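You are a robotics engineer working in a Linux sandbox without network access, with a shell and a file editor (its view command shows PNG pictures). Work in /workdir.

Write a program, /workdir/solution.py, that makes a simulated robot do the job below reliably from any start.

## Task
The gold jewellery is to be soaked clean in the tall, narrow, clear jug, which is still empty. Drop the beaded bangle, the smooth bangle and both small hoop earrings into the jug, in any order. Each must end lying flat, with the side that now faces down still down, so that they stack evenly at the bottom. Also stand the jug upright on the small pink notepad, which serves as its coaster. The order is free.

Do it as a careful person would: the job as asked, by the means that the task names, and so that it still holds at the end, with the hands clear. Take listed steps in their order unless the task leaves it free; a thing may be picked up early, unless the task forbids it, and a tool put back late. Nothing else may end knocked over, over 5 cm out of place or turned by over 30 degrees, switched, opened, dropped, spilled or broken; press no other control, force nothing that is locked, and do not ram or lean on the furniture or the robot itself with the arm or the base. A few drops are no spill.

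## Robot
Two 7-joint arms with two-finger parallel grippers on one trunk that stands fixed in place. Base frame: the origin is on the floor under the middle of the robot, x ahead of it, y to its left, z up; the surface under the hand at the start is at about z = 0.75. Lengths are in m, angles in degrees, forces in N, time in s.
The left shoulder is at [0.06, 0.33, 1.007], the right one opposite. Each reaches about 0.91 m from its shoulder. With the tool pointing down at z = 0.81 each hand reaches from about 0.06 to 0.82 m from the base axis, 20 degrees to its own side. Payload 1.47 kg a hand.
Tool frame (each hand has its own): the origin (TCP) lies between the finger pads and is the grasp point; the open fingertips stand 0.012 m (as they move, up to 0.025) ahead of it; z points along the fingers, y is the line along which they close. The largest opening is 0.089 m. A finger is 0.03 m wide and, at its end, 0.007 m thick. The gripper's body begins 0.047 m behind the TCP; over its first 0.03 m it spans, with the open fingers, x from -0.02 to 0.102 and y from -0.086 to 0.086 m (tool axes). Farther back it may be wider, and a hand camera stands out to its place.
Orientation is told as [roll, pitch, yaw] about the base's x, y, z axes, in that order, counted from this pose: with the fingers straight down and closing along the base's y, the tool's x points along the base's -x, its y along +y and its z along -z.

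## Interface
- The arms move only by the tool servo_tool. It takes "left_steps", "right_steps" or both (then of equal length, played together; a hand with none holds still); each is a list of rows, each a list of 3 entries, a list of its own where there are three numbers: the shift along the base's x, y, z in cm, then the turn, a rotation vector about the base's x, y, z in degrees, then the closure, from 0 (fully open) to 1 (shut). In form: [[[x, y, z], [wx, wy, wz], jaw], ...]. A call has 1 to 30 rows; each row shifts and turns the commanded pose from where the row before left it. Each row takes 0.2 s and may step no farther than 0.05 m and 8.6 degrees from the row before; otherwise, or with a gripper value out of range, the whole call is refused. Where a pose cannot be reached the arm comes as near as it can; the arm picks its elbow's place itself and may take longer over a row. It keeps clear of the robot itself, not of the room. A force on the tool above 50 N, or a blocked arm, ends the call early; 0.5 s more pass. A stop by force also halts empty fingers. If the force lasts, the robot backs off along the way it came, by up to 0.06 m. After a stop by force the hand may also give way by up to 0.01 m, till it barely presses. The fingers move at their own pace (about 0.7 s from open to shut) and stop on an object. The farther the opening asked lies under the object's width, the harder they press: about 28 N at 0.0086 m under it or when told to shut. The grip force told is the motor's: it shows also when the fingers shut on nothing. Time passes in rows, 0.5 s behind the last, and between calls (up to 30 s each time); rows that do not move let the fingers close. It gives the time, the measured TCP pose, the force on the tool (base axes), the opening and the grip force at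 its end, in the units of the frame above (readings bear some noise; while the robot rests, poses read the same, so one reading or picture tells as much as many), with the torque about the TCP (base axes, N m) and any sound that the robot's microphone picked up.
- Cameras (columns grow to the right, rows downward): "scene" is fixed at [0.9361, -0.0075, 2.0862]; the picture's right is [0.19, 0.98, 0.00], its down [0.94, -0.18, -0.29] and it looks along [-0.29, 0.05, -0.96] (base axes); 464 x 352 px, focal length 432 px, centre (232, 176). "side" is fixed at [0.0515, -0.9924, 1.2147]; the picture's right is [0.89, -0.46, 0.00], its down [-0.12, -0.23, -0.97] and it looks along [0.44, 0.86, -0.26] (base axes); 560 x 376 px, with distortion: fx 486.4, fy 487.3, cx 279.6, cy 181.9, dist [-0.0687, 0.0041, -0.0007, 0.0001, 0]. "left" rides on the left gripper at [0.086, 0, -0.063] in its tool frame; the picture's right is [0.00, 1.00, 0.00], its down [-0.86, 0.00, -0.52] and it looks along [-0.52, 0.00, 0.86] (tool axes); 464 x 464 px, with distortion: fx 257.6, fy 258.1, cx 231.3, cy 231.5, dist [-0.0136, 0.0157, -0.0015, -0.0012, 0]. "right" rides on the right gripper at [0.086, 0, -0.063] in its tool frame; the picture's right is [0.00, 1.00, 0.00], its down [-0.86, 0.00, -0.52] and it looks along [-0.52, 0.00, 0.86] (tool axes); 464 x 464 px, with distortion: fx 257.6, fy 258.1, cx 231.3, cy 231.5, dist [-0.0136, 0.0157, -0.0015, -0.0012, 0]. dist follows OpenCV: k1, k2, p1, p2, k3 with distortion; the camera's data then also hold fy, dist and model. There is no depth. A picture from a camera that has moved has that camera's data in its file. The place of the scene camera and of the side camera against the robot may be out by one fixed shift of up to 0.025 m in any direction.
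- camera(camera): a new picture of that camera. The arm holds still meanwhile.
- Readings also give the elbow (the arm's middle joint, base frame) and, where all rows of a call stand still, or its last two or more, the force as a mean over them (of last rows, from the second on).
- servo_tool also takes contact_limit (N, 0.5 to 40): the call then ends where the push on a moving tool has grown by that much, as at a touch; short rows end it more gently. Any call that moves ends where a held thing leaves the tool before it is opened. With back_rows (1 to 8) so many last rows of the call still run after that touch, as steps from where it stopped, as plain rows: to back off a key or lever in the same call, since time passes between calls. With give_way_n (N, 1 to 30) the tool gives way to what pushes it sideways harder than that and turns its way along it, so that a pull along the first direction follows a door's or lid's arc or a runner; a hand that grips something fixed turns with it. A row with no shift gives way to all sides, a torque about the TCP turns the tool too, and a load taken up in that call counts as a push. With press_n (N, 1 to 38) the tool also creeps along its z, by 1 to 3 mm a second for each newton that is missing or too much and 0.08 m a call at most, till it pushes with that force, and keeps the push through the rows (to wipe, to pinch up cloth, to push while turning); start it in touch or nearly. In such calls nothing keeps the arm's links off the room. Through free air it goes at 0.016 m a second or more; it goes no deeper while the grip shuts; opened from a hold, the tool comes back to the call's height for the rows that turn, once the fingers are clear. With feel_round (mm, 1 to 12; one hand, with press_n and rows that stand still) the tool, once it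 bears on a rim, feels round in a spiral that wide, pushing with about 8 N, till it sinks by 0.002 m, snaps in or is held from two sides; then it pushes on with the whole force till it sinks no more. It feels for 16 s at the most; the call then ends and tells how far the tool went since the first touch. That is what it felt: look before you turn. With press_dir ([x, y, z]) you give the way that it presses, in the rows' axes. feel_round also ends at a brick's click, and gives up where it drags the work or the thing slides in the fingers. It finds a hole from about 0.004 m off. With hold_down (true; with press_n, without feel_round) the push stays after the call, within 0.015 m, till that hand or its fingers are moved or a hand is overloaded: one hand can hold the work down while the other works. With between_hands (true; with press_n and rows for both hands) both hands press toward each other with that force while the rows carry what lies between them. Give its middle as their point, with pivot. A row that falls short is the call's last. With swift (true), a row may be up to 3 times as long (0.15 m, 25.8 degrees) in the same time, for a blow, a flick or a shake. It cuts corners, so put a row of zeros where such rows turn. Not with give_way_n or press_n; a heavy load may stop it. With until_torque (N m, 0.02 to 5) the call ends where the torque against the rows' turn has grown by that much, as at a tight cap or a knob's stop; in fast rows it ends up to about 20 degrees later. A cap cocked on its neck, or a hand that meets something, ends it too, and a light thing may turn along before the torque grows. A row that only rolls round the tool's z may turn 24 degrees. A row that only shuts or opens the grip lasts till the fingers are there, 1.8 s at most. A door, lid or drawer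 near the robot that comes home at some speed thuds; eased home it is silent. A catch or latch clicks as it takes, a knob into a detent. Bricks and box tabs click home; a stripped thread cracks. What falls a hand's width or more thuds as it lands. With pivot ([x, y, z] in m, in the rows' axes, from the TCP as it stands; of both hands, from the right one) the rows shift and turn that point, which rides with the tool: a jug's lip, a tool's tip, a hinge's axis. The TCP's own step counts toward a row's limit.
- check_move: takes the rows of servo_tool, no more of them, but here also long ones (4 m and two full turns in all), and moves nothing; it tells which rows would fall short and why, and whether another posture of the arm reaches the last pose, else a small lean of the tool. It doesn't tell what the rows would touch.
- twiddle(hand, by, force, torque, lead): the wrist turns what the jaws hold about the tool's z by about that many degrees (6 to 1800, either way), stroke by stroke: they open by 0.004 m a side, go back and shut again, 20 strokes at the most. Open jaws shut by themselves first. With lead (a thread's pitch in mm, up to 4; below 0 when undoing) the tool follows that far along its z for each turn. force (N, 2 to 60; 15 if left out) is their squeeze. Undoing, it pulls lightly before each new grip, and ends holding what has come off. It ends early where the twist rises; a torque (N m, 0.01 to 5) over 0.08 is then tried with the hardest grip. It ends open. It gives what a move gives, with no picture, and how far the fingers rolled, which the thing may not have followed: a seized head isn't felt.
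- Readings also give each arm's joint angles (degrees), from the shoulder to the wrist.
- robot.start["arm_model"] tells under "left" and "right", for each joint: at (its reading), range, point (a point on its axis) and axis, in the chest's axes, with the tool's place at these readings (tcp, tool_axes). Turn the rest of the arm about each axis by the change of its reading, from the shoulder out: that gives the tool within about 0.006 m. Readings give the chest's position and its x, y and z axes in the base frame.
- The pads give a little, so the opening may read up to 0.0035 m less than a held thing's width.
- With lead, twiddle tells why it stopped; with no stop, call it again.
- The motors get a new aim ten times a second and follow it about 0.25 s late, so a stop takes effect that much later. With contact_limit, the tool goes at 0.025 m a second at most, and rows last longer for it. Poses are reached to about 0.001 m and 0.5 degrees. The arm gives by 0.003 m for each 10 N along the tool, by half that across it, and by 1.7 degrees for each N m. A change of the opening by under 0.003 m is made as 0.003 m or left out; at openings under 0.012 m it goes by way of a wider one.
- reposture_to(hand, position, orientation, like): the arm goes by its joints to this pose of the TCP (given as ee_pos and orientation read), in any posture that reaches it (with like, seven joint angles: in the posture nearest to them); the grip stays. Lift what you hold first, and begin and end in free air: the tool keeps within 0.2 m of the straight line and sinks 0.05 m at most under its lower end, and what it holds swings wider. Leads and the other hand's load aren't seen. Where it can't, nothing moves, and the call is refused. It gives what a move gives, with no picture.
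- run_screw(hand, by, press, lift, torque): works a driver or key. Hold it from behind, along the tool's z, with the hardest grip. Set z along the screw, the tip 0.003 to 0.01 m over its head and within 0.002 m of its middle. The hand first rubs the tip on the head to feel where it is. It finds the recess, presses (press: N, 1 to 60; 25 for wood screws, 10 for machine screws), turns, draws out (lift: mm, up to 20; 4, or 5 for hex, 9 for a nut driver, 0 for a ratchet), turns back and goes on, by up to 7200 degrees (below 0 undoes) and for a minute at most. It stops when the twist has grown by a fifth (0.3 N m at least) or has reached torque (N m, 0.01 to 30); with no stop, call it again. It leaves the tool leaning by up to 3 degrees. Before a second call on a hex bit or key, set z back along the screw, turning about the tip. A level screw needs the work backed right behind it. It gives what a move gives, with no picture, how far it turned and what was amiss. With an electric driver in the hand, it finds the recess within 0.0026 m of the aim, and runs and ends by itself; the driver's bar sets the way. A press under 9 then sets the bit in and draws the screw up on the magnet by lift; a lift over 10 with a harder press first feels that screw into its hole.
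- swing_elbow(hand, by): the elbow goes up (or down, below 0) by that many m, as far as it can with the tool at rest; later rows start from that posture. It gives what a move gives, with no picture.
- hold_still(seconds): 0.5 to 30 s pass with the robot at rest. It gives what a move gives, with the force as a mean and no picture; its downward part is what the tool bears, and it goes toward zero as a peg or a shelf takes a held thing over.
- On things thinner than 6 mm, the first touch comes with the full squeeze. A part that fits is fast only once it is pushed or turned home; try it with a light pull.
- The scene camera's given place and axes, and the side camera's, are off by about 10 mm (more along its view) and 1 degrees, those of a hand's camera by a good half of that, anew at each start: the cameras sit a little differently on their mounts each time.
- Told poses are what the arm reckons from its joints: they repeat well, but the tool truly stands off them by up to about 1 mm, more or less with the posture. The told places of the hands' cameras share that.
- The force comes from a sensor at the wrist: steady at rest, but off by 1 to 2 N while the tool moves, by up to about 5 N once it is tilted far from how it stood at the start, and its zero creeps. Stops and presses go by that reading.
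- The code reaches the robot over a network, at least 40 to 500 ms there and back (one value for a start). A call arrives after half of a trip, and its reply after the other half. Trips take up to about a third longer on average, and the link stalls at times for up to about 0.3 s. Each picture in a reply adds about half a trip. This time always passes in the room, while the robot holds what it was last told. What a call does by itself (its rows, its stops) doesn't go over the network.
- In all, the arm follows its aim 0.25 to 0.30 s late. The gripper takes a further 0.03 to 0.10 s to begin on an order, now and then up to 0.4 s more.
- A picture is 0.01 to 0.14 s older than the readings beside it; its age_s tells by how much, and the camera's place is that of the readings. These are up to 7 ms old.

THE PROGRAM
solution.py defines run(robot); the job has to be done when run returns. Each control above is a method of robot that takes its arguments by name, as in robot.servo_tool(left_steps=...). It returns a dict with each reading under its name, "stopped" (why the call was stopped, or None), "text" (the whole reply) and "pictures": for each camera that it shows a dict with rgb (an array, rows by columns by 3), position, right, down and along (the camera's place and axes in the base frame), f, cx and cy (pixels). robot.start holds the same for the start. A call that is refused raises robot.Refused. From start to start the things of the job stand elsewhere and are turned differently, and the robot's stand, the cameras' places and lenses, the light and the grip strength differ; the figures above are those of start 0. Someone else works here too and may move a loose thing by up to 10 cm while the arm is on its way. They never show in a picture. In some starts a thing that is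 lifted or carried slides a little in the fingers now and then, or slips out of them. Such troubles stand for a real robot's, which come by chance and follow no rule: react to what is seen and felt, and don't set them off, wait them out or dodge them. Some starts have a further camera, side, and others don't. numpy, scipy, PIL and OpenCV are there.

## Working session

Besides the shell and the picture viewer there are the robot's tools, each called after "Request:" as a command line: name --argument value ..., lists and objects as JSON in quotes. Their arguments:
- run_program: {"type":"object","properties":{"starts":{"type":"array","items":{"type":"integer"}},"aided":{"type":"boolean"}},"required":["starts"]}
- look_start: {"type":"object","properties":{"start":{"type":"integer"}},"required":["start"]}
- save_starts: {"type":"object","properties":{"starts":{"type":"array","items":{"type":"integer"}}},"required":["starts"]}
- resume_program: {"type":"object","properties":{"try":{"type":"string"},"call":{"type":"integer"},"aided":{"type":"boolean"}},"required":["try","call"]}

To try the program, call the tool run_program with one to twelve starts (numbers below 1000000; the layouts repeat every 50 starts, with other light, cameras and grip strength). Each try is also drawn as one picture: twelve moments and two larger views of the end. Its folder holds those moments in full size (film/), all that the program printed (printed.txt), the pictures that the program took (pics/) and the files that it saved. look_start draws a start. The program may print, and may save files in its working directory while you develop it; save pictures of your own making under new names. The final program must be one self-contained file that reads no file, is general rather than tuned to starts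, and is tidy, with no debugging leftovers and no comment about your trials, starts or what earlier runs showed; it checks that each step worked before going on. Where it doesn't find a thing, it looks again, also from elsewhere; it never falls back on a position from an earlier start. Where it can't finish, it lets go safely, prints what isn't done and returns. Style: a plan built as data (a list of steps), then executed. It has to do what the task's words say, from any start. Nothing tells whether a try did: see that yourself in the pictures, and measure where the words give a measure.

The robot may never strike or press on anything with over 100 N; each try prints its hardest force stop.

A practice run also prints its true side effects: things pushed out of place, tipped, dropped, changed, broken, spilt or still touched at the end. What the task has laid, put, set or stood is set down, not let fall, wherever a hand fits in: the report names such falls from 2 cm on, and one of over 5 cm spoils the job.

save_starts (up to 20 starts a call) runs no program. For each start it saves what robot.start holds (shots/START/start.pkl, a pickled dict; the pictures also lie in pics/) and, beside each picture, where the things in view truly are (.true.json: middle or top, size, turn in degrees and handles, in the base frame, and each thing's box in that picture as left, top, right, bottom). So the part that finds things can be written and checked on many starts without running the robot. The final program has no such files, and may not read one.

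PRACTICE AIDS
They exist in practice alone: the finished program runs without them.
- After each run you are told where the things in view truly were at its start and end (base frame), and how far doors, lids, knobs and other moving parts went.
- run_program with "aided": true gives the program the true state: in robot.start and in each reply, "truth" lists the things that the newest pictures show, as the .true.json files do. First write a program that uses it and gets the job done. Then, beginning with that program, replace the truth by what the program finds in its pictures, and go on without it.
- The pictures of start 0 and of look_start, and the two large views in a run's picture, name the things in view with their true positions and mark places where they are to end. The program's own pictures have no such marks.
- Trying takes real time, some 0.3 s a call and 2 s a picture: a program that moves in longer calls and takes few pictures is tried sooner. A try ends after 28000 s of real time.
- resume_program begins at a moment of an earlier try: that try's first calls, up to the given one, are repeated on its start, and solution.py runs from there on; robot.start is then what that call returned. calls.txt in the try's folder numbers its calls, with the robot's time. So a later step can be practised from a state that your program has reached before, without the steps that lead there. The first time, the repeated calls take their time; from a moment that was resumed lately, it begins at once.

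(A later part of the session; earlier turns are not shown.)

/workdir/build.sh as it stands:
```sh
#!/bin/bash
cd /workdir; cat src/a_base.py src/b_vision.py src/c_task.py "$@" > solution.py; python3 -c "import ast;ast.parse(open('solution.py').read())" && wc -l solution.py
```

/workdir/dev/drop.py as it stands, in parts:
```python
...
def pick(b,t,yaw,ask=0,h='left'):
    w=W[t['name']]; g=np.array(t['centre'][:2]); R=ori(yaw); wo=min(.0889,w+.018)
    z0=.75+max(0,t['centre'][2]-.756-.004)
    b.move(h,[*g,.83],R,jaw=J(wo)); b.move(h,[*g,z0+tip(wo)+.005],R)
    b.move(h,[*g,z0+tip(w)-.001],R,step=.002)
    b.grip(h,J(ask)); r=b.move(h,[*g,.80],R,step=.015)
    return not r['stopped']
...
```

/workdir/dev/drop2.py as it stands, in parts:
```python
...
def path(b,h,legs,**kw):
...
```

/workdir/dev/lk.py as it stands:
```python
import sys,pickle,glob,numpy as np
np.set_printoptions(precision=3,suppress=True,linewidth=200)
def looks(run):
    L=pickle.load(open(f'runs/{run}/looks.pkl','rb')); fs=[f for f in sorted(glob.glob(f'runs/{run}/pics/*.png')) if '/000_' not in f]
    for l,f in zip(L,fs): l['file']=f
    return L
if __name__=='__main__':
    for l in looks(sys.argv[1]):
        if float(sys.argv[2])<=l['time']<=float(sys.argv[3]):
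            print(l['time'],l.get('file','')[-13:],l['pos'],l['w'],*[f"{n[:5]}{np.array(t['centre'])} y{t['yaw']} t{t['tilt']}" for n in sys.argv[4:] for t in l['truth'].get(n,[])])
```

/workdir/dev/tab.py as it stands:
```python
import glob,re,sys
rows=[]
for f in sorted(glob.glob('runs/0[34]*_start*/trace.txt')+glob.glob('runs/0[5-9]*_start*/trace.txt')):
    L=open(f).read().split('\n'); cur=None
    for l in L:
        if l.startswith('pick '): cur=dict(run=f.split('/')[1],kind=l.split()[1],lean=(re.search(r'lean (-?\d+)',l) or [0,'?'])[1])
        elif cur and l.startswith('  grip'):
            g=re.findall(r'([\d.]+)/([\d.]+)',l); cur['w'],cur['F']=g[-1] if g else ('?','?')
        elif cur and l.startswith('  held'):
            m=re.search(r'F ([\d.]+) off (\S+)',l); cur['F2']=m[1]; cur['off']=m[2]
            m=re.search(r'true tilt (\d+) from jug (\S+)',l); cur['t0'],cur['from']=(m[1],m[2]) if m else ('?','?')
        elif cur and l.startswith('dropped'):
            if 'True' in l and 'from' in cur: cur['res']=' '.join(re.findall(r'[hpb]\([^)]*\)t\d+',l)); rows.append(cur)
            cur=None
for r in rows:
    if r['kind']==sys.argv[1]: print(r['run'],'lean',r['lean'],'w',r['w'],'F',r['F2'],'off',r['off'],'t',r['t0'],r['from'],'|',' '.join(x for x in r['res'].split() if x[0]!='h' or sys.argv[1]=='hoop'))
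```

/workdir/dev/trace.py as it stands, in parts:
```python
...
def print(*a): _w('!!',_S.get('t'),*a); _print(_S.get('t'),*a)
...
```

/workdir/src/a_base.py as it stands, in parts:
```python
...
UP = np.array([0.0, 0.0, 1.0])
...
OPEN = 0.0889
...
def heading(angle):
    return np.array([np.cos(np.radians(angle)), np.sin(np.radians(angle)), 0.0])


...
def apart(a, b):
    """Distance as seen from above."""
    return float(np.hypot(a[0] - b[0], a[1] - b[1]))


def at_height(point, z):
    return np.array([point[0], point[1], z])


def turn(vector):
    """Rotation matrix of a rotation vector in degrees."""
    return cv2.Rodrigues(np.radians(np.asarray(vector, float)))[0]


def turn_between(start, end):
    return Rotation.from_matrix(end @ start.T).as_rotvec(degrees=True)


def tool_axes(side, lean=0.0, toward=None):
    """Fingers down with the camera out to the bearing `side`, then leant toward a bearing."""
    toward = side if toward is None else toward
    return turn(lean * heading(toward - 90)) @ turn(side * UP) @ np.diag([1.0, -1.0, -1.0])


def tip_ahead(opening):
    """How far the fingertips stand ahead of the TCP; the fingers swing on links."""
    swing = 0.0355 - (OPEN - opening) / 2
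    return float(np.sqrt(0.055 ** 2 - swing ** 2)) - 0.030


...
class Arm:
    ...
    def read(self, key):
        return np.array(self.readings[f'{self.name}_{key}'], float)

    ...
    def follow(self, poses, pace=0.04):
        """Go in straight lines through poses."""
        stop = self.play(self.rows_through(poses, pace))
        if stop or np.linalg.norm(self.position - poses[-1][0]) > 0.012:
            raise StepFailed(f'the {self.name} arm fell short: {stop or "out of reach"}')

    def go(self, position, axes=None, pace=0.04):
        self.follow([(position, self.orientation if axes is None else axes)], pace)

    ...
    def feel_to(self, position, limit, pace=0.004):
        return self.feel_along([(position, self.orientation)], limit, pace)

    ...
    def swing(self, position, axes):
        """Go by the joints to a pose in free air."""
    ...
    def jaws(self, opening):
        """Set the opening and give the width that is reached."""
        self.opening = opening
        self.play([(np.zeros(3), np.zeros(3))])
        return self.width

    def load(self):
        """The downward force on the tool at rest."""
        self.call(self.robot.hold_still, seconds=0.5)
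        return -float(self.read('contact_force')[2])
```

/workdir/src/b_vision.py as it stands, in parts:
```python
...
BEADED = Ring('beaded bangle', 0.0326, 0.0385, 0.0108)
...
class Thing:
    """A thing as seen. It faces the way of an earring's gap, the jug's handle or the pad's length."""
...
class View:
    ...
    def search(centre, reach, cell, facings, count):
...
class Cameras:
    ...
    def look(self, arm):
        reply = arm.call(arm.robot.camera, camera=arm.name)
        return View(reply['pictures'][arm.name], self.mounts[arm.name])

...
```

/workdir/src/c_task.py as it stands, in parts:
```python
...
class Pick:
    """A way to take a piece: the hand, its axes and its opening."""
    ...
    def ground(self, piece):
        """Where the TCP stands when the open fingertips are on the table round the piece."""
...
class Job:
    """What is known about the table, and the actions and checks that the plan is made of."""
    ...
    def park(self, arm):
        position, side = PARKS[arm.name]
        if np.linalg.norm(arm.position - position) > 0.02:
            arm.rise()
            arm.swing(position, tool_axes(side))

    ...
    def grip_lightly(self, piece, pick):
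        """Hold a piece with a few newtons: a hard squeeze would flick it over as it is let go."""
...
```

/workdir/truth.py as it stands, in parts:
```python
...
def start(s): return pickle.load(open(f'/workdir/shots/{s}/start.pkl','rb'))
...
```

```bash
cd /workdir && python3 - <<'E'
p='dev/tab.py'; s=open(p).read()
s=s.replace("""m=re.search(r'F ([\\d.]+) off (\\S+)',l); cur['F2']=m[1]; cur['off']=m[2]""","""m=re.search(r'F ([\\d.]+) off (\\S+)',l) or [0,'?','?']; cur['F2']=m[1]; cur['off']=m[2]""")
open(p,'w').write(s)
E
python3 dev/tab.py beaded | sort -k5,5n; echo; python3 dev/tab.py smooth | sort -k5,5n
```

```text
031_start31 lean 0 w 72.0 F ? off ? t 0 -2,-2,7 | p(15,11,3)t0 b(-12,-3,10)t7
036_start18 lean 0 w 72.0 F 1.6 off 0,0,0 t 0 1,-1,8 | p(2,1,5)t4 b(1,-1,14)t4
039_start5 lean 0 w 72.0 F 2.7 off -0,-0,-0 t 0 -1,1,8 | p(0,2,7)t0 b(-1,3,16)t0
039_start19 lean 0 w 72.1 F 1.8 off -2,-0,-0 t 0 2,-0,7 | p(1,1,7)t0 b(2,-0,16)t0
039_start37 lean 0 w 72.1 F 2.5 off -1,-1,-0 t 0 3,1,8 | p(2,0,7)t0 b(3,1,16)t1
040_start37 lean 0 w 72.1 F 2.5 off -2,-1,-0 t 0 2,-2,7 | b(2,-1,10)t0
040_start38 lean 0 w 72.1 F 2.1 off 2,1,0 t 0 1,0,8 | b(-11,-7,10)t180
031_start12 lean 0 w 72.2 F ? off ? t 0 0,0,8 | p(1,0,7)t0 b(0,0,16)t0
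040_start85 lean 0 w 72.2 F 2.3 off -1,1,0 t 0 0,1,8 | b(0,1,10)t0
030_start0 lean 0 w 72.8 F ? off ? t 0 -1,-1,8 | p(3,1,7)t0 b(-1,-1,16)t1
038_start18 lean 0 w 74.0 F 2.6 off -0,0,-0 t 1 1,0,7 | p(1,-1,7)t0 b(1,-1,16)t0
039_start36 lean 0 w 74.1 F 8.4 off -0,1,-0 t 0 2,-2,7 | p(2,-2,7)t0 b(2,-2,16)t0
040_start59 lean 0 w 74.1 F 1.8 off -0,-0,0 t 0 -1,0,7 | b(-1,0,10)t0
031_start1 lean 0 w 74.4 F ? off ? t 0 -1,-3,7 | p(3,1,7)t0 b(-10,-8,14)t12
031_start18 lean 0 w 74.4 F ? off ? t 0 -1,-0,8 | p(5,2,3)t0 b(-9,-0,10)t8
038_start9 lean 0 w 74.5 F 1.8 off -1,1,0 t 0 -3,-3,7 | p(-7,-4,7)t0 b(-2,-3,16)t2
040_start9 lean 0 w 74.5 F 1.6 off -0,0,0 t 0 0,1,8 | b(0,2,10)t0
039_start33 lean 0 w 74.7 F 2.2 off 0,-1,0 t 0 -3,-4,7 | p(-7,-8,7)t0 b(-2,-1,15)t4
037_start7 lean 0 w 74.8 F 2.9 off 0,1,0 t 0 2,-0,7 | p(1,-0,7)t0 b(2,-0,16)t0
038_start11 lean 0 w 75.2 F 2.2 off -0,2,0 t 0 1,-2,7 | p(1,-1,7)t0 b(1,-2,16)t0
039_start25 lean 0 w 75.2 F 1.5 off 1,-0,-0 t 1 1,1,8 | p(-0,-0,7)t0 b(1,1,16)t0
031_start4 lean 0 w 75.6 F ? off ? t 0 0,-2,8 | p(10,1,5)t4 b(-13,-6,11)t10
038_start4 lean 0 w 75.9 F 6.7 off -1,1,0 t 0 0,-0,8 | p(0,-0,7)t0 b(0,-0,16)t0
039_start2 lean 0 w 75.9 F 2.8 off -0,-2,0 t 0 5,-0,7 | p(15,-1,7)t0 b(-8,3,13)t167
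037_start31 lean 0 w 76.0 F 1.9 off -1,1,0 t 0 0,-3,8 | p(0,-3,7)t0 b(-10,-12,14)t16
040_start52 lean 0 w 76.0 F 2.1 off -1,-0,-0 t 0 -0,-0,7 | b(-0,-0,10)t0
031_start22 lean 0 w 76.2 F ? off ? t 0 -0,-1,7 | p(2,0,7)t0 b(-1,-1,16)t0
036_start34 lean 0 w 76.2 F 2.1 off -1,0,0 t 0 2,1,8 | p(1,1,7)t0 b(2,1,16)t0
039_start6 lean 0 w 76.2 F 2.6 off -0,-0,0 t 0 0,0,8 | p(0,0,7)t0 b(0,0,16)t0
040_start6 lean 0 w 76.2 F 2.7 off -0,-1,0 t 0 -1,0,7 | b(-1,0,10)t0
031_start11 lean 0 w 76.3 F ? off ? t 0 4,-1,8 | p(3,-2,5)t4 b(6,-1,14)t5
038_start1 lean 0 w 76.4 F 3.1 off 1,1,-0 t 0 -1,-4,7 | p(-6,-13,7)t180 b(3,0,14)t8
039_start13 lean 0 w 76.4 F 1.7 off -0,0,0 t 0 -1,-0,7 | p(-1,-0,7)t0 b(-1,-0,16)t0
039_start8 lean 0 w 76.4 F 2.8 off -2,1,0 t 0 2,-1,8 | p(18,3,3)t0 b(2,-1,11)t2
040_start2 lean 0 w 76.4 F 2.4 off -1,-2,-0 t 0 -0,-0,8 | b(-0,-0,10)t0
040_start56 lean 0 w 76.4 F 2.8 off -1,1,-0 t 0 0,-1,7 | b(1,0,10)t0
040_start83 lean 0 w 76.4 F 2.7 off -0,-1,-0 t 0 1,0,8 | b(2,1,10)t0
031_start25 lean 0 w 76.5 F ? off ? t 0 3,2,8 | p(1,-0,5)t5 b(5,4,13)t5
036_start22 lean 0 w 76.5 F 1.9 off -1,1,-0 t 0 1,-0,8 | p(1,2,5)t4 b(2,-0,14)t4
039_start39 lean 0 w 76.5 F 2.9 off -1,1,0 t 0 0,1,7 | p(-1,0,7)t0 b(0,1,16)t0
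040_start33 lean 0 w 76.5 F 2.4 off 1,-1,0 t 0 1,0,8 | b(1,0,10)t0
031_start3 lean 0 w 76.8 F ? off ? t 0 0,1,8 | p(0,-0,7)t0 b(0,1,16)t0
031_start34 lean 0 w 76.8 F ? off ? t 0 1,-0,7 | p(12,-5,5)t176 b(-1,12,12)t11
037_start22 lean 0 w 76.8 F 2.0 off 1,2,0 t 0 -0,-1,7 | p(-0,0,7)t0 b(-0,-1,16)t0
038_start22 lean 0 w 76.8 F 1.8 off -1,1,-0 t 0 -3,-2,7 | p(1,4,7)t0 b(-13,-9,14)t11
039_start10 lean 0 w 76.8 F 2.5 off 1,-0,0 t 0 0,1,8 | p(0,1,7)t0 b(0,1,16)t0
031_start17 lean 0 w 77.0 F ? off ? t 0 -1,-1,7 | p(6,-14,3)t180 b(-1,-1,11)t2

031_start3 lean 0 w 63.1 F ? off ? t 0 0,-0,4 | p(0,-0,7)t0
030_start0 lean 0 w 63.2 F ? off ? t 0 3,1,5 | p(3,1,7)t0
031_start1 lean -10 w 63.2 F ? off ? t 1 1,0,6 | p(3,1,7)t0
031_start22 lean 0 w 63.2 F ? off ? t 0 2,0,5 | p(2,0,7)t0
031_start25 lean 0 w 63.2 F ? off ? t 0 -0,-0,5 | p(1,-0,5)t5
031_start31 lean 0 w 63.2 F ? off ? t 0 2,-2,5 | p(2,-2,3)t0
040_start56 lean 0 w 63.2 F 2.2 off 1,1,-0 t 0 1,0,5 | p(2,1,18)t0 b(1,0,10)t0
039_start33 lean 0 w 63.3 F 1.9 off -1,1,0 t 0 1,0,6 | p(-7,-8,7)t0
039_start6 lean 0 w 63.3 F 2.4 off 1,-0,0 t 0 0,0,5 | p(0,0,7)t0
040_start33 lean 0 w 63.3 F 2.1 off 0,1,0 t 0 1,-2,5 | p(1,-1,18)t0 b(1,0,10)t0
040_start6 lean 0 w 63.3 F 1.8 off -1,-1,0 t 0 0,-1,5 | p(-1,-2,18)t0 b(-1,0,10)t0
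031_start4 lean 0 w 63.4 F ? off ? t 0 3,-1,5 | p(9,1,5)t5
037_start7 lean 12 w 63.7 F 2.4 off 0,-0,0 t 0 0,-0,6 | p(1,-0,7)t0
039_start2 lean 0 w 65.1 F 2.3 off -0,0,-0 t 0 1,-0,5 | p(1,-0,7)t0
040_start2 lean 0 w 65.1 F 2.3 off 0,0,-0 t 0 1,-0,5 | p(1,-0,18)t0 b(-0,-0,10)t0
039_start8 lean 0 w 65.2 F 2.4 off -1,1,-0 t 0 0,-0,5 | p(18,3,3)t0
040_start59 lean 0 w 65.3 F 1.8 off -0,1,-0 t 0 0,-1,5 | p(0,-1,18)t0 b(-1,0,10)t0
040_start9 lean 0 w 65.3 F 1.2 off 0,1,0 t 0 0,-0,5 | p(0,-0,18)t0 b(0,2,10)t0
039_start25 lean 0 w 65.9 F 1.5 off 1,-1,0 t 0 -0,-0,6 | p(-0,-0,7)t0
040_start85 lean 0 w 65.9 F 2.7 off 0,1,-0 t 0 -1,-0,5 | p(-1,-0,18)t0 b(0,1,10)t0
036_start18 lean 0 w 66.0 F 2.4 off -1,0,0 t 0 0,-0,5 | p(2,-0,5)t4
038_start22 lean 0 w 66.0 F 25.6 off 2,-0,0 t 0 2,1,38 | p(-3,0,7)t0
040_start37 lean 0 w 66.0 F 2.0 off 0,-1,0 t 0 3,-1,6 | p(3,-1,18)t0 b(2,-1,10)t0
040_start52 lean 0 w 66.0 F 1.8 off -6,1,0 t 0 1,-0,5 | p(1,-1,18)t0 b(-0,-0,10)t0
037_start31 lean 0 w 66.1 F 1.9 off -1,2,0 t 0 0,-2,5 | p(0,-2,7)t0
031_start11 lean 0 w 66.2 F ? off ? t 0 3,-1,4 | p(3,-2,5)t4
038_start11 lean 0 w 66.2 F 1.6 off 0,1,-0 t 0 1,-1,5 | p(1,-1,7)t0
036_start22 lean 0 w 66.3 F 2.0 off -0,-0,-0 t 0 -0,2,4 | p(1,2,5)t4
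037_start22 lean 0 w 66.3 F 1.8 off 1,-0,0 t 0 -0,0,4 | p(-0,0,7)t0
038_start4 lean 0 w 66.3 F 2.6 off -3,0,0 t 0 0,-0,5 | p(0,-0,7)t0
039_start39 lean 0 w 66.3 F 3.2 off -1,-0,0 t 0 -1,0,5 | p(-1,0,7)t0
037_start18 lean 0 w 66.4 F 2.9 off 1,-0,-0 t 0 2,1,6 | p(2,1,3)t0
038_start1 lean 6 w 66.4 F 2.2 off 0,1,0 t 0 1,0,5 | p(-6,-13,7)t180
038_start18 lean 0 w 66.4 F 1.9 off -2,-0,-0 t 0 1,-1,5 | p(1,-1,7)t0
039_start13 lean 0 w 66.4 F 2.2 off 1,-2,0 t 0 -1,-0,5 | p(-1,-0,7)t0
039_start10 lean 0 w 66.5 F 1.8 off 1,1,-0 t 0 0,1,6 | p(0,1,7)t0
039_start19 lean 0 w 66.5 F 2.3 off 0,-0,0 t 0 1,1,6 | p(1,1,7)t0
039_start37 lean 0 w 66.5 F 2.4 off 0,-1,-0 t 0 2,0,5 | p(2,0,7)t0
040_start38 lean 0 w 66.5 F 2.3 off 0,-0,-0 t 0 -5,-5,6 | p(-5,-5,18)t0 b(-11,-7,10)t180
039_start5 lean 0 w 66.7 F 3.0 off -1,-1,-0 t 0 0,1,6 | p(0,0,7)t0
038_start9 lean 0 w 66.8 F 1.7 off -0,1,0 t 0 0,0,5 | p(-7,-4,7)t0
039_start36 lean 0 w 66.8 F 1.9 off 0,1,0 t 0 -0,-1,4 | p(2,-2,7)t0
040_start83 lean 0 w 66.8 F 1.9 off -0,1,0 t 0 2,1,5 | p(2,1,18)t0 b(2,1,10)t0
031_start17 lean 0 w 67.0 F ? off ? t 0 2,-0,5 | p(6,-14,3)t180
031_start12 lean 0 w 67.3 F ? off ? t 0 1,0,6 | p(1,0,7)t0
031_start34 lean -10 w 67.5 F ? off ? t 0 16,5,5 | p(12,-5,5)t176
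031_start18 lean 0 w 67.6 F ? off ? t 0 1,1,5 | p(1,-0,3)t0
036_start34 lean 12 w 67.8 F 2.4 off 1,0,0 t 0 1,1,4 | p(1,1,7)t0
```

```bash
cd /workdir && ls -t dev | head -50 | tr '\n' ' '; ls runs | sed 's/_.*//' | uniq -c | tr '\n' ' '; cat dev/mj5.py | head -70
```

```text
tab.py trace.py c_task_039.py mj5.py sum.sh p2.py p1.py p3.py w3.py w6.py w5.py w4.py w2.py w1.py mj4.py xs.py x_drop.py mj3.py lk.py v4.py v1.py v3.py v2.py f2.py f1.py t2.py t1.py hull.py e17.py xlib.py e16.py jug2.py e15.py e14.py jug1.py e13.py drop2.py e12.py e11.py mj2.py mj1.py e10.py e9.py e8.py e7.py e6.py drop.py e4.py e5.py e3.py       1 003       1 004       1 005       1 006       1 007       3 008       5 009       1 010       1 011       1 012       1 013       1 014       1 015       1 016       1 017       1 018       1 019       2 020       2 021       2 022       8 023       5 024      12 025       4 026      12 027       4 028       4 029       1 030      12 031       1 032       6 033       2 034       4 035       4 036       4 037       6 038      12 039      12 040 import sys; sys.path.insert(0,'/workdir/dev')
from mj4 import *
rng=np.random.default_rng(0)
def trial(m,order,sig,dt):
    d=mujoco.MjData(m)
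    put(d,0,[.028+rng.normal()*.003,rng.normal()*.003,.0023],rng.normal()*15); put(d,1,[-.028+rng.normal()*.003,rng.normal()*.003,.0023],180+rng.normal()*15)
    put(d,3,[1,0,1e3],0); aim=np.zeros(2); out=[]
    for i in (2,3):
        put(d,i,[*(aim+rng.normal(size=2)*.001),.205+TH[order[i-2]]+rng.uniform(-.002,.002)],rng.uniform(0,360),rng.normal(size=2)*sig)
        mujoco.mj_step(m,d,int(.9/dt)); p,t=state(d,i); out.append(np.hypot(*(p[:2]-aim))>.005); aim=p[:2]/max(1,np.hypot(*p[:2])/(.004 if order=='pb' else .007))
    T=[state(d,i)[1] for i in range(4)]
    return out+[max(T)>90,10<max(T)<90,18<max(T)<90]
for dt,sr,cone,mu in [(.002,'.004 1','elliptic',.6),(.002,'.004 1','pyramidal',.6),(.002,'.008 1','elliptic',.6),(.002,'.004 1','elliptic',.3)]:
    for sig in (.5,2):
        line=f'{dt} {sr} {cone[:3]} {mu} sig{sig}'
        for order in ('pb','bp'):
            m=model('hh'+order,dt,sr,cone,'jug',mu); R=np.array([trial(m,order,sig,dt) for _ in range(80)]).mean(0)
            line+=f' | {order} wild1 {R[0]:.2f} wild2 {R[1]:.2f} flip {R[2]:.2f} t10 {R[3]:.2f} t18 {R[4]:.2f}'
        print(line,flush=True)
```

```bash
cd /workdir && cat dev/x_drop.py; cat dev/xs.py; cat dev/mj4.py; cat dev/mj3.py | head -60; ls runs/03[2-5]*
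```

```text
# ---- experiment: repeated drops on the bare table
COUNT=48
def _get(r,name,near):
    t=r['truth']; t=t['things'] if isinstance(t,dict) else t
    c=[u for u in t if u['name']==name]
    return min(c,key=lambda u:apart(u['centre'],near)) if c else None
def run(robot):
    job=Job(robot); arm=job.left; job.park(job.right)
    import random; rnd=random.Random(int(robot.start['left_ee_pos'][0]*1e4))
    pad=_get(robot.start,'spiral notepad',[0,0])['centre']; KIND=(BEADED,'beaded bangle') if pad[0]<.90 else (EARRING,'hoop earring'); VARIANTS='B' if KIND[0] is BEADED else 'E'
    kind,name=KIND; spot=np.array([.50,.02,0]); out=[]
    p=Thing(kind,np.array(_get(robot.start,name,spot)['centre']))
    def T():
        u=_get(arm.readings,name,spot)
        if u is None or (k and apart(u['centre'],spot)>.12):
            arm.go(np.array([.45,.02,1.15]),tool_axes(0,25)); job.cameras.look(arm); u=_get(arm.readings,name,spot)
        return u
    arm.swing(at_height(p.centre,1.0),tool_axes(-30)); job.cameras.look(arm); k=0
    for k in range(COUNT):
        v=VARIANTS[k%len(VARIANTS)]; inside=v in 'IJ'; u=T(); p.centre=np.array(u['centre'])
        axes=tool_axes(rnd.uniform(-100,60)); pick=Pick(0,arm,axes,.012 if inside else min(OPEN,2*kind.outer+.012)); g=pick.tcp(p,pick.opening)
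        arm.opening=pick.opening; arm.swing(at_height(g,.95),axes); arm.follow([(g+.03*UP,axes),(g+.003*UP,axes)],pace=.045); arm.feel_to(g-.006*UP,3,.002)
        if inside:
            arm.go(arm.position+UP*.0007,axes); w=arm.jaws(.045)
            if v=='J':
                under=.0008
                for _ in range(3):
                    arm.jaws(w-.005); arm.jaws(w+under)
                    if 1.5<=abs(arm.read('finger_force'))<=10: break
                    if abs(arm.read('finger_force'))<4: under+=.0002
        else:
            growth=tip_ahead(2*kind.outer-.002)-tip_ahead(pick.opening); arm.go(arm.position+UP*(growth-.0007),axes)
            w=arm.jaws(0); under=.0008
            if v=='S':
                for _ in range(3):
                    if .0645<w<.0671: break
                    arm.jaws(w+.008); axes=turn((12 if w<.065 else 14)*UP)@axes; arm.go(arm.position,axes); w=arm.jaws(0)
            for _ in range(6):
                arm.jaws(w+.005); arm.jaws(w-under)
                if 1.8<=arm.read('finger_force')<=4: break
                under+=.00015 if arm.read('finger_force')<4 else -.0001
        try:
            arm.follow([(arm.position+.016*UP,axes),(at_height(spot,.982),axes)],.045)
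        except StepFailed:
            out.append(v+' slip'); arm.load(); continue
        if k==0: job.cameras.look(arm)
        b=T(); F=float(arm.read('finger_force')); w=arm.width; below=arm.position[2]-b['centre'][2]
        arm.jaws(.012 if inside else OPEN); a=T()
        d=(np.array(a['centre'])-b['centre'])@axes*1000
        out.append(f"{v} w{w*1000:.1f} F{F:.1f} g{wrap(b['yaw']-bearing(axes[:,0])):.0f} e{(tip_ahead(w)-below)*1000:.0f} t{min(b['tilt'],180-b['tilt'])} d{d[0]:.0f},{d[1]:.0f} y{wrap(a['yaw']-b['yaw']):.0f}{' FLIP' if abs(a['tilt']-b['tilt'])>90 else ''}{' LOST' if d[2]<150 else ''}")
        open('out.txt','w').write('\n'.join(out)+'\n')
import sys,glob,re,collections
D=collections.defaultdict(list)
for r in sys.argv[1:]:
    for f in glob.glob(f'runs/{r}_start*/out.txt'):
        for l in open(f): D[l[0]].append(l[2:].strip())
for v,L in sorted(D.items()):
    def big(l):
        m=re.search(r'd(-?\d+),(-?\d+)',l); return not m or 'LOST' in l or 'FLIP' in l or (int(m[1])**2+int(m[2])**2)>12
    bad=[l for l in L if big(l)]; good=[l for l in L if not big(l)]
    print(v,len(bad),'of',len(L),'|'.join(sorted(bad)),'\n   good:',' '.join(sorted(re.sub(r'w(\S+) F(\S+) (g\S+)?.*',r'\1\3' if v=='E' else r'\1',l) for l in good)))
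import mujoco,numpy as np
from scipy.spatial.transform import Rotation as Rot
def ring(kind):
    r,t,m,a={'h':(.0157,.0023,.004,np.linspace(37,323,7)),'p':(.0307,.0033,.02,np.arange(9)*45),'b':(.0332,.0054,.03,np.arange(9)*45)}[kind]
    a=np.radians(a); P=np.c_[np.cos(a),np.sin(a),0*a]*r
    return '<body><freejoint/>'+''.join(f'<geom type="capsule" size="{t}" fromto="{" ".join(map(str,np.r_[P[i],P[i+1]]))}" mass="{m/(len(a)-1)}"/>' for i in range(len(a)-1))+'</body>'
TH={'h':.0023,'p':.0033,'b':.0054}
def model(kinds,dt,solref,cone,floor,mu=.6,solimp='.9 .95 .001',condim=3):
    if floor=='box': fl='<geom type="box" size=".4 .8 .015" pos="0.1 .2 -.015"/>'
    else: fl='<geom type="cylinder" size=".056 .004" pos="0 0 -.004"/>'+''.join(f'<geom type="box" size=".002 .012 .1" pos="{.054*np.cos(a)} {.054*np.sin(a)} .1" euler="0 0 {np.degrees(a)}"/>' for a in np.arange(16)*np.pi/8)
    return mujoco.MjModel.from_xml_string(f'<mujoco><option timestep="{dt}" cone="{cone}" impratio="{10 if cone=="elliptic" else 1}" integrator="implicitfast"/><default><geom solref="{solref}" solimp="{solimp}" friction="{mu}" condim="{condim}"/></default><worldbody>{fl}{"".join(map(ring,kinds))}</worldbody></mujoco>')
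def put(d,i,pos,yaw,tilt=(0,0),w=(0,0)):
    d.qpos[7*i:7*i+3]=pos; d.qpos[7*i+3:7*i+7]=Rot.from_euler('zxy',[yaw,*tilt],degrees=True).as_quat()[[3,0,1,2]]; d.qvel[6*i:6*i+6]=[0,0,0,*w,0]
def state(d,i): return d.qpos[7*i:7*i+3].copy(),np.degrees(np.arccos(np.clip(Rot.from_quat(d.qpos[7*i+np.array([4,5,6,3])]).as_matrix()[2,2],-1,1)))
if __name__=='__main__':
  rng=np.random.default_rng(0)
  for dt,sr in [(.002,'.004 1'),(.002,'.006 1'),(.002,'.01 1'),(.001,'.004 1'),(.001,'.002 1'),(.004,'.008 1'),(.0025,'.005 1')]:
    for cone in ['elliptic','pyramidal']:
      line=f'{dt} {sr} {cone[:3]}'
      for fl in ['box','jug']:
        for k in 'hpb':
            m=model(k,dt,sr,cone,fl); R=[]
            for n in range(30):
                d=mujoco.MjData(m); put(d,0,[0,0,.21+TH[k]+rng.uniform(-.002,.002)],rng.uniform(0,360),rng.normal(size=2)*.5); mujoco.mj_step(m,d,int(1/dt)); p,t=state(d,0); R.append((np.hypot(*p[:2])*1000,t>90))
            R=np.array(R); line+=f' | {fl[0]}{k} wild {np.mean(R[:,0]>4):.2f} med {np.median(R[:,0]):.0f} flip {R[:,1].mean():.2f}'
      print(line)
import mujoco,numpy as np,sys
from scipy.spatial.transform import Rotation as Rot
def model(dt,solref,mass=.015,mu=1.,condim=4,noslip=0,solimp='.95 .99 .001',imp=10):
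    a=np.radians(np.arange(9)*45); P=np.c_[np.cos(a),np.sin(a),0*a]*.0307
    g=''.join(f'<geom type="capsule" size=".0033" fromto="{" ".join(map(str,np.r_[P[i],P[i+1]]))}" mass="{mass/8}"/>' for i in range(8))
    f=''.join(f'<body pos="0 {s*.036} .2095"><joint name="j{k}" type="slide" axis="0 {s*.9} .44" armature="2" damping="100"/><geom type="box" size=".015 .002 .0095" mass=".05" friction="{mu} .01" condim="{condim}" priority="1" solref="{solref}" solimp="{solimp}"/></body>' for k,s in enumerate((1,-1)))
    return mujoco.MjModel.from_xml_string(f'<mujoco><option timestep="{dt}" cone="elliptic" impratio="{imp}" noslip_iterations="{noslip}" integrator="implicitfast"/><default><geom solref="{solref}" friction=".6"/></default><worldbody><geom type="box" size=".4 .8 .015" pos="0 0 -.015"/>{f}<body><freejoint/>{g}</body></worldbody><equality><joint joint1="j0" joint2="j1" solref=".005 1"/></equality><actuator><position joint="j0" kp="6000"/><position joint="j1" kp="6000"/></actuator></mujoco>')
def trial(m,yaw,F,rng):
    d=mujoco.MjData(m); half=.0307*np.cos(np.radians(yaw))+.0033; q0=(half-.034)/.9; d.qpos[:2]=q0
    d.qpos[2:5]=[rng.normal()*.001,0,.2+.44*q0+rng.uniform(.002,.003)]; q=Rot.from_euler('zxy',[yaw,rng.normal()*.3,rng.normal()*.5],degrees=True).as_quat(); d.qpos[5:]=q[[3,0,1,2]]
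    dt=m.opt.timestep; c=q0-F/6000*.9; d.ctrl[:]=c; m.opt.gravity[2]=0; mujoco.mj_step(m,d,int(.1/dt)); m.opt.gravity[2]=-9.81; mujoco.mj_step(m,d,int(.2/dt)); w=None
    for i in range(int(.9/dt)):
        d.ctrl[:]=c+min(.01,.07*i*dt); mujoco.mj_step(m,d)
        if w is None and d.qpos[4]<.1: w=d.qvel[5:7].copy()
    z=Rot.from_quat(d.qpos[[6,7,8,5]]).as_matrix()[2,2]
    return f"{np.linalg.norm(w) if w is not None else -1:.1f}/{np.hypot(*d.qpos[2:4])*1000:.0f}"+('F' if z<0 else '')
rng=np.random.default_rng(0)
for dt,sr,ns in [(.002,'.004 1',0),(.002,'.004 1',3),(.001,'.004 1',0),(.004,'.008 1',0)]:
    m=model(dt,sr,noslip=ns); print(dt,sr,ns)
    for F in (2,18):
        print('  F',F,' | '.join(f'{yaw}: '+' '.join(trial(m,yaw,F,rng) for k in range(6)) for yaw in (3,15,22.5)))
runs/032_start17:
calls.txt
film
film.png
pics
printed.txt
solution.py

runs/033_start100:
calls.txt
film
film.png
out.txt
pics
printed.txt
solution.py

runs/033_start103:
calls.txt
film
film.png
out.txt
pics
printed.txt
solution.py

runs/033_start118:
calls.txt
film
film.png
out.txt
pics
printed.txt
solution.py

runs/033_start50:
calls.txt
film
film.png
out.txt
pics
printed.txt
solution.py

runs/033_start53:
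calls.txt
film
film.png
out.txt
pics
printed.txt
solution.py

runs/033_start68:
calls.txt
film
film.png
out.txt
pics
printed.txt
solution.py

runs/034_start103:
calls.txt
film
film.png
out.txt
pics
printed.txt
solution.py

runs/034_start68:
calls.txt
film
film.png
out.txt
pics
printed.txt
solution.py

runs/035_start0:
calls.txt
film
film.png
out.txt
pics
printed.txt
solution.py

runs/035_start100:
calls.txt
film
film.png
out.txt
pics
printed.txt
solution.py

runs/035_start103:
calls.txt
film
film.png
out.txt
pics
printed.txt
solution.py

runs/035_start53:
calls.txt
film
film.png
out.txt
pics
printed.txt
solution.py
```

```bash
cd /workdir && python3 dev/xs.py 033 034 035 | cut -c1-1500
```

```text
A 7 of 39 w63.2 F18.0 e2.6 t0 d11,-11 y-1|w63.3 F2.5 e3 t0 d14,19 y3|w63.3 F3.0 e3 t0 d-23,-30 y-14|w66.0 F0.1 e-208 t0 d0,0 y0 LOST|w67.3 F0.6 e2.3 t0 d3,-20 y-1|w67.6 F2.7 e2 t1 d4,0 y7|w67.9 F2.8 e3.0 t0 d2,-7 y-3 
   good: 63.2 63.3 63.3 63.3 63.4 63.4 64.8 64.8 65.1 65.1 65.5 65.5 65.7 66.0 66.0 66.0 66.0 66.6 66.7 66.9 67.0 67.2 67.3 67.5 67.5 67.6 67.6 67.6 67.9 68.1 68.1 68.1
B 15 of 119 w63.2 F2.0 e2.6 t1 d-2,17 y-6|w63.3 F2.2 e2.3 t0 d-66,-22 y38 FLIP|w63.3 F3.1 e2.8 t0 d21,-3 y10|w67.5 F2.6 e2.3 t0 d5,11 y2|w67.5 F3.0 e3.1 t0 d2,-25 y-1|w67.9 F2.6 e2.7 t0 d44,54 y7 FLIP|w72.0 F0.1 g-67 e-209 t0 d0,0 y0 LOST|w72.5 F1.5 g20 e5 t0 d-13,-14 y3|w74.1 F2.3 g-118 e5 t1 d14,5 y6|w74.7 F3.1 g-31 e5 t0 d-3,2 y5|w75.2 F2.0 g-122 e5 t0 d-18,-54 y-86 FLIP|w75.2 F2.8 g12 e6 t0 d2,-3 y4|w76.5 F2.2 g5 e5 t0 d-2,-10 y2|w76.7 F2.1 g-87 e5 t0 d-2,-17 y1|w76.7 F2.3 g-44 e6 t1 d-18,1 y0 
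   good: 63.3 63.5 64.5 65.1 65.1 65.5 65.9 65.9 66.3 66.7 66.8 67.3 67.5 67.6 67.8 68.1 68.1 72.0 72.0 72.0 72.0 72.0 72.0 72.0 72.5 72.7 72.9 73.2 73.5 73.5 73.5 73.6 73.6 74.0 74.0 74.1 74.1 74.1 74.1 74.1 74.1 74.3 74.5 74.5 74.5 74.7 74.7 74.7 75.2 75.2 75.5 75.5 75.5 75.5 75.5 75.5 75.7 75.7 75.9 75.9 75.9 75.9 75.9 76.0 76.0 76.0 76.0 76.0 76.4 76.4 76.4 76.4 76.4 76.5 76.5 76.7 76.7 76.7 76.7 76.7 76.7 76.7 76.7 76.7 76.7 76.7 76.7 76.7 76.7 76.7 76.8 76.8 76.8 76.8 76.8 76.8 76.8 76.8 76.8 76.8 76.8 76.8 76.8 76.8
C 10 of 22 w62.9 F16.9 e4.8 t5 d0,44 y45 FLIP|w63.2 F17.7 e4.3 t3 d0,-17 y0|w63.3 F18.1 e1.2 t0 d-10,22 y2|w63.3 F18.4 e4.5 t3 d-1,-52 y45 FLIP|w63.3 F18.6 e2.5 t0 d-12,11 y-3|w63.4 F18.4 e2.7 t0 d-11,22 y-15|w64.9 F17.1 e2.8 t0 d-10,-8 y12|w66.9 F17.6 e1.7 t0 d-2,16 y-14|w67.2 F17.1 e2.5 t0 d4,18 y96 FLIP|w67.6 F17.0 e2.0 t0 d-3,-2 y6 
   good: 63.3 63.3 63.3 63.4 63.4 66.3 67.2 67.5 67.5 67.9 67.9 68.0
D 2 of 17 w63.4 F6.4 e2.7 t0 d-1,7 y1|w67.6 F2.6 e2.7 t1 d-11,60 y130 FLIP 
   good: 63.2 63.3 63.3 63.3 63.4 65.9 66.0 66.7 67.2 67.2 67.3 67.5 67.5 67.6 68.1
E 68 of 68 slip|w32.0 F1.8 g-90 e1 t0 d0,13 y161 FLIP|w32.0 F1.8 g-90 e2 t0 d23,-1 y-132|w32.0 F2.1 g90 e2 t0 d1,-21 y-166 FLIP|w32.0 F2.2 g91 e2 t0 d-30,-41 y76|w32.0 F2.4 g90 e2 t0 d3,-66 y-4|w32.0 F2.5 g89 e2 t0 d42,-2 y-8 FLIP|w32.0 F2.6 g90 e2 t0 d-13,4 y103 FLIP|w32.0 F5.1 g-91 e2 t0 d2,84 y6|w33.9 F0.1 g48 e-200 t0 d0,0 y0 LOST|w34.8 F2.6 g77 e2 t0 d0,-10 y-142 FLIP|w34.9 F1.1 g104 e2 t0 d32,-68 y-61|w35.2 F1.7 g39 e2 t0 d85,-54 y37 FLIP|w35.2 F1.8 g5 e2 t0 d36,1 y0|w35.2 F1.9 g-138 e1 t0 d-79,2 y-69|w35.2 F2.0 g-35 e2 t0 d-47,66 y109 FLIP|w35.2 F2.0 g174 e2 t0 d-50,17 y58|w35.2 F2.1 g3 e2 t0 d95,-4 y-29|w35.2 F2.2 g40 e2 t0 d91,-6 y-16|w35.2 F2.3 g-134 e2 t0 d-54,26 y75 FLIP|w35.2 F2.3 g-179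 e2 t0 d-27,-287 y-170|w35.2 F2.4 g-44 e2 t0 d89,42 y92|w35.2 F2.4 g139 e2 t0 d-29,-18 y-118 FLIP|w35.2 F2.4 g180 e2 t0 d-192,-16 y-34 FLIP|w35.2 F2.4 g35 e2 t0 d32,-27 y8|w35.2 F2.5 g-176 e2 t0 d-127,9 y-81|w35.2 F2.5 g-176 e2 t0 d-177,50 y125|w35.2 F2.6 g137 e2 t0 d27,3 y-145 FLIP|w35.2 F2.8 g74 e1 t0 d-27,-50 y53|w35.5 F1.7 g31 e2 t0 d25,-72 y-104 FLIP|w35.5 F2.4 g-49 e2 t0 d20,-1 y38 FLIP|w35.5 F2.5 g-29 e2 t0 d11,-4 y148 FLIP|w35.5 F2.5 g-32 e2 t0 d53,52 y-29|w35.5 F2.8 g-30 e2 t0 d6,24 y-58|w35.5 F2.8 g-48 e2 t0 d10,-3 y64 FLIP|w35.5 F2.9 g-10 e2 t0 d43,0 y-161|w35.5 F2.9 g-170 e2 t0 d-58,-4 y-76 FLIP|w35.5 F3.1 g129 e2 t0 d-9,-5 y109 FLIP|w35.6 F2.1 g129 e1 t0 d0,-50 y-21 FLIP|w35.6 F2.4 g-110 e1 t0 d-16,16 y-23 FLIP|w35.6 F2.5 g-70 e1 t0 d7,33 y-87|w35.6 F2.7 g-50 e2 t0 d-4
   good: 
I 15 of 16 w44.3 F0.1 e-204 t0 d0,0 y0 LOST|w44.4 F0.0 e-204 t0 d0,0 y0 LOST|w44.9 F0.1 e-205 t0 d0,0 y0 LOST|w45.3 F0.1 e2 t1 d-36,16 y-137 FLIP|w45.5 F0.0 e3 t0 d-1,30 y-2|w45.5 F0.1 e2 t1 d22,11 y-31 FLIP|w46.0 F0.0 e3 t1 d22,49 y-136 FLIP|w46.5 F0.0 e3 t4 d22,-10 y-99 FLIP|w46.5 F0.1 e2 t1 d-71,-12 y-38 FLIP|w46.5 F0.1 e2 t2 d-75,-4 y-45|w46.5 F0.1 e2 t4 d11,-22 y-39 FLIP|w46.5 F0.1 e3 t0 d9,10 y2|w46.5 F0.1 e3 t1 d25,-16 y-149 FLIP|w46.5 F0.1 e4 t1 d-5,-12 y134 FLIP|w46.7 F0.1 e3 t2 d30,37 y-40 FLIP 
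   good: 45.5
J 15 of 15 w46.5 F0.2 e-202 t0 d0,0 y0 LOST|w46.7 F0.0 e-202 t0 d0,0 y0 LOST|w46.7 F0.0 e-203 t0 d0,0 y0 LOST|w46.7 F0.0 e-204 t0 d0,0 y0 LOST|w46.7 F0.1 e-204 t0 d0,0 y0 LOST|w46.7 F0.1 e-205 t0 d0,0 y0 LOST|w47.1 F0.0 e-202 t0 d0,0 y0 LOST|w47.1 F0.0 e-202 t0 d0,0 y0 LOST|w47.1 F0.0 e-206 t0 d0,0 y0 LOST|w47.1 F0.1 e-202 t0 d0,0 y0 LOST|w47.1 F0.1 e-202 t0 d0,0 y0 LOST|w47.6 F0.0 e-202 t0 d0,0 y0 LOST|w47.6 F0.0 e-203 t0 d0,0 y0 LOST|w47.6 F0.2 e-203 t0 d0,0 y0 LOST|w48.1 F0.0 e-203 t0 d0,0 y0 LOST 
   good: 
S 2 of 15 slip|w66.0 F0.1 e-209 t0 d0,0 y0 LOST 
   good: 64.9 65.1 65.1 65.5 65.5 65.5 65.5 65.5 65.7 66.0 66.7 66.7 66.7
```

```bash
cd /workdir && cat > dev/o1.py <<'E'
import sys,glob; sys.path.insert(0,'dev')
from lk import *
for r in sorted(glob.glob('runs/039_start*')+glob.glob('runs/040_start*')):
    L=looks(r[5:]); out=[]
    for i,l in enumerate(L):
        if l['arm']=='left' and .06<l['w']<.078 and l['pos'][2]<.80:
            j=i+1
            while j<len(L) and abs(L[j]['w']-l['w'])<.001 and L[j]['arm']=='left': j+=1
            if j-i<3: continue
            m=L[j-1]; n=m['axes']@l['axes'].T@[0,0,1]
            out.append(f"{'b' if l['w']>.07 else 'p'} pick {np.degrees(l['axes'][2,:2]).round(1)} rel {np.degrees(m['axes'][2,:2]).round(1)} z {m['pos'][2]:.4f}")
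    print(r[5:],' | '.join(out))
E
python3 dev/o1.py
```

```text
039_start10 p pick [0. 0.] rel [ 0.  -0.1] z 0.9820 | b pick [ 0.5 -0.1] rel [0. 0.] z 0.9789
039_start13 p pick [0. 0.] rel [ 0.3 -0.1] z 0.9825 | b pick [ 0.  -0.1] rel [0.  0.1] z 0.9792
039_start19 p pick [-0.1 -0.2] rel [ 0.2 -0.1] z 0.9826 | b pick [0.  0.1] rel [0.  0.1] z 0.9806
039_start2 p pick [-0.2  0.1] rel [-0.2 -0.1] z 0.9824 | b pick [0.2 0.1] rel [-0.1  0. ] z 0.9796
039_start25 p pick [0.1 0. ] rel [0. 0.] z 0.9823 | b pick [ 0.  -0.1] rel [0.1 0.5] z 0.9797
039_start33 p pick [0. 0.] rel [0. 0.] z 0.9834 | b pick [ 0.  -0.1] rel [ 0.  -0.1] z 0.9791
039_start36 p pick [ 0.1 -0.1] rel [0.1 0. ] z 0.9809 | b pick [0.2 0. ] rel [0.5 0. ] z 0.9792
039_start37 p pick [0. 0.] rel [-0.1  0. ] z 0.9817 | b pick [0.1 0. ] rel [-0.   0.1] z 0.9802
039_start39 p pick [-0.2  0. ] rel [ 0.  -0.1] z 0.9808 | b pick [0.1 0. ] rel [0.  0.2] z 0.9777
039_start5 p pick [-0.3 -0.2] rel [ 0.2 -0.2] z 0.9815 | b pick [0.1 0. ] rel [0.1 0. ] z 0.9798
039_start6 p pick [ 0.  -0.1] rel [0. 0.] z 0.9825 | b pick [0.  0.1] rel [-0.1  0. ] z 0.9788
039_start8 p pick [-0.  -0.1] rel [0.1 0. ] z 0.9820 | b pick [0. 0.] rel [0. 0.] z 0.9797
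040_start2 b pick [-0.2 -0.1] rel [-0.1  0.2] z 0.9797 | p pick [ 0.2 -0.4] rel [-0.3  0.1] z 0.9828
040_start33 b pick [0. 0.] rel [ 0.  -0.3] z 0.9796 | p pick [0. 0.] rel [0.4 0.1] z 0.9823
040_start35 
040_start37 b pick [0.2 0. ] rel [-0.   0.1] z 0.9794 | p pick [0. 0.] rel [0. 0.] z 0.9819
040_start38 b pick [-0.3 -0.3] rel [0.1 0.1] z 0.9810 | p pick [-0.1  0. ] rel [-0.1  0. ] z 0.9823
040_start52 b pick [0.2 0. ] rel [0.  0.1] z 0.9788 | p pick [0. 0.] rel [0. 0.] z 0.9817
040_start56 b pick [-0.1  0. ] rel [0.1 0.1] z 0.9781 | p pick [-0.1  0. ] rel [-0.1  0. ] z 0.9827
040_start59 b pick [0. 0.] rel [0. 0.] z 0.9796 | p pick [0.  0.2] rel [ 0.1 -0.3] z 0.9824
040_start6 b pick [ 0.1 -0.1] rel [0. 0.] z 0.9785 | p pick [-0.1 -0. ] rel [-0.2 -0. ] z 0.9827
040_start83 b pick [-0.  -0.1] rel [-0.3  0.2] z 0.9797 | p pick [0. 0.] rel [0.3 0.3] z 0.9822
040_start85 b pick [-0.4  0.1] rel [-0.1  0. ] z 0.9805 | p pick [0. 0.] rel [-0.1  0. ] z 0.9817
040_start9 b pick [0.  0.1] rel [0.  0.1] z 0.9806 | p pick [0. 0.] rel [0.3 0. ] z 0.9822
```

```bash
cd /workdir && cat > dev/x_drop2.py <<'E'

# ---- experiment: repeated drops on the bare table, levelled or tilted
COUNT=45
def _get(r,name,near):
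    t=r['truth']; t=t['things'] if isinstance(t,dict) else t
    c=[u for u in t if u['name']==name]
    return min(c,key=lambda u:apart(u['centre'],near)) if c else None
def run(robot):
    job=Job(robot); arm=job.left; job.park(job.right)
    import random; rnd=random.Random(int(robot.start['left_ee_pos'][0]*1e4))
    kind,name=BEADED,'beaded bangle'; VARIANTS='LLT'; spot=np.array([.50,.02,0]); out=[]
    p=Thing(kind,np.array(_get(robot.start,name,spot)['centre']))
    def T():
        u=_get(arm.readings,name,spot)
        if u is None or (k and apart(u['centre'],spot)>.12):
            arm.go(np.array([.45,.02,1.15]),tool_axes(0,25)); job.cameras.look(arm); u=_get(arm.readings,name,spot)
        return u
    arm.swing(at_height(p.centre,1.0),tool_axes(-30)); job.cameras.look(arm); k=0
    for k in range(COUNT):
        v=VARIANTS[k%len(VARIANTS)]; u=T(); p.centre=np.array(u['centre'])
        axes=tool_axes(rnd.uniform(-100,60)); pick=Pick(arm,axes,min(OPEN,2*kind.outer+.012)); g=pick.ground(p)
        arm.opening=pick.opening; arm.swing(at_height(g,.95),axes); arm.follow([(g+.03*UP,axes),(g+.003*UP,axes)],pace=.045); arm.feel_to(g-.006*UP,3,.002)
        growth=tip_ahead(2*kind.outer-.002)-tip_ahead(pick.opening); arm.go(arm.position+UP*(growth-.0007),axes)
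        try:
            job.grip_lightly(p,pick); a0=arm.orientation
            want=a0 if v=='L' else turn(1.0*heading(rnd.uniform(0,360)))@a0
            arm.follow([(arm.position+.016*UP,a0),(at_height(spot,.9795),want)],.045)
            errs=[]
            for _ in range(6):
                errs.append(np.linalg.norm(turn_between(arm.orientation,want)[:2]))
                if errs[-1]<.11: break
                arm.go(arm.position,want)
        except StepFailed:
            out.append(v+' slip'); arm.load(); continue
        if k==0: job.cameras.look(arm)
        b=T(); F=float(arm.read('finger_force')); w=arm.width; tl=turn_between(a0,arm.orientation)@axes
        arm.jaws(OPEN); a=T()
        d=(np.array(a['centre'])-b['centre'])@axes*1000
        out.append(f"{v} w{w*1000:.1f} F{F:.1f} r{tl[0]:.1f},{tl[1]:.1f} t{min(b['tilt'],180-b['tilt'])} d{d[0]:.0f},{d[1]:.0f}{' FLIP' if abs(a['tilt']-b['tilt'])>90 else ''}{' LOST' if d[2]<150 else ''} E"+'>'.join(f'{e:.1f}' for e in errs))
        open('out.txt','w').write('\n'.join(out)+'\n')
E
./build.sh dev/x_drop2.py; python3 - <<'E'
import json,glob
for s in (0,3,18):
    for f in sorted(glob.glob(f'/workdir/shots/{s}/pics/*scene.true.json'))[:1]:
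        t=json.load(open(f)); t=t['things'] if isinstance(t,dict) else t
        print(s,[(u['name'],[round(x,2) for x in u['centre'][:2]]) for u in t if u['name'] in ('water jug','beaded bangle','plain bangle','hoop earring','spiral notepad')])
E
```

```text
1348 solution.py
0 [('beaded bangle', [0.64, 0.21]), ('plain bangle', [0.42, 0.28]), ('hoop earring', [0.51, 0.31]), ('hoop earring', [0.42, 0.14]), ('water jug', [0.67, -0.12]), ('spiral notepad', [0.91, -0.13])]
3 [('beaded bangle', [0.64, 0.19]), ('plain bangle', [0.46, 0.28]), ('hoop earring', [0.64, 0.28]), ('hoop earring', [0.65, 0.08]), ('water jug', [0.61, -0.2]), ('spiral notepad', [0.89, -0.15])]
18 [('beaded bangle', [0.67, 0.28]), ('plain bangle', [0.45, 0.19]), ('hoop earring', [0.73, 0.25]), ('hoop earring', [0.57, 0.15]), ('water jug', [0.69, -0.19]), ('spiral notepad', [0.84, -0.01])]
```

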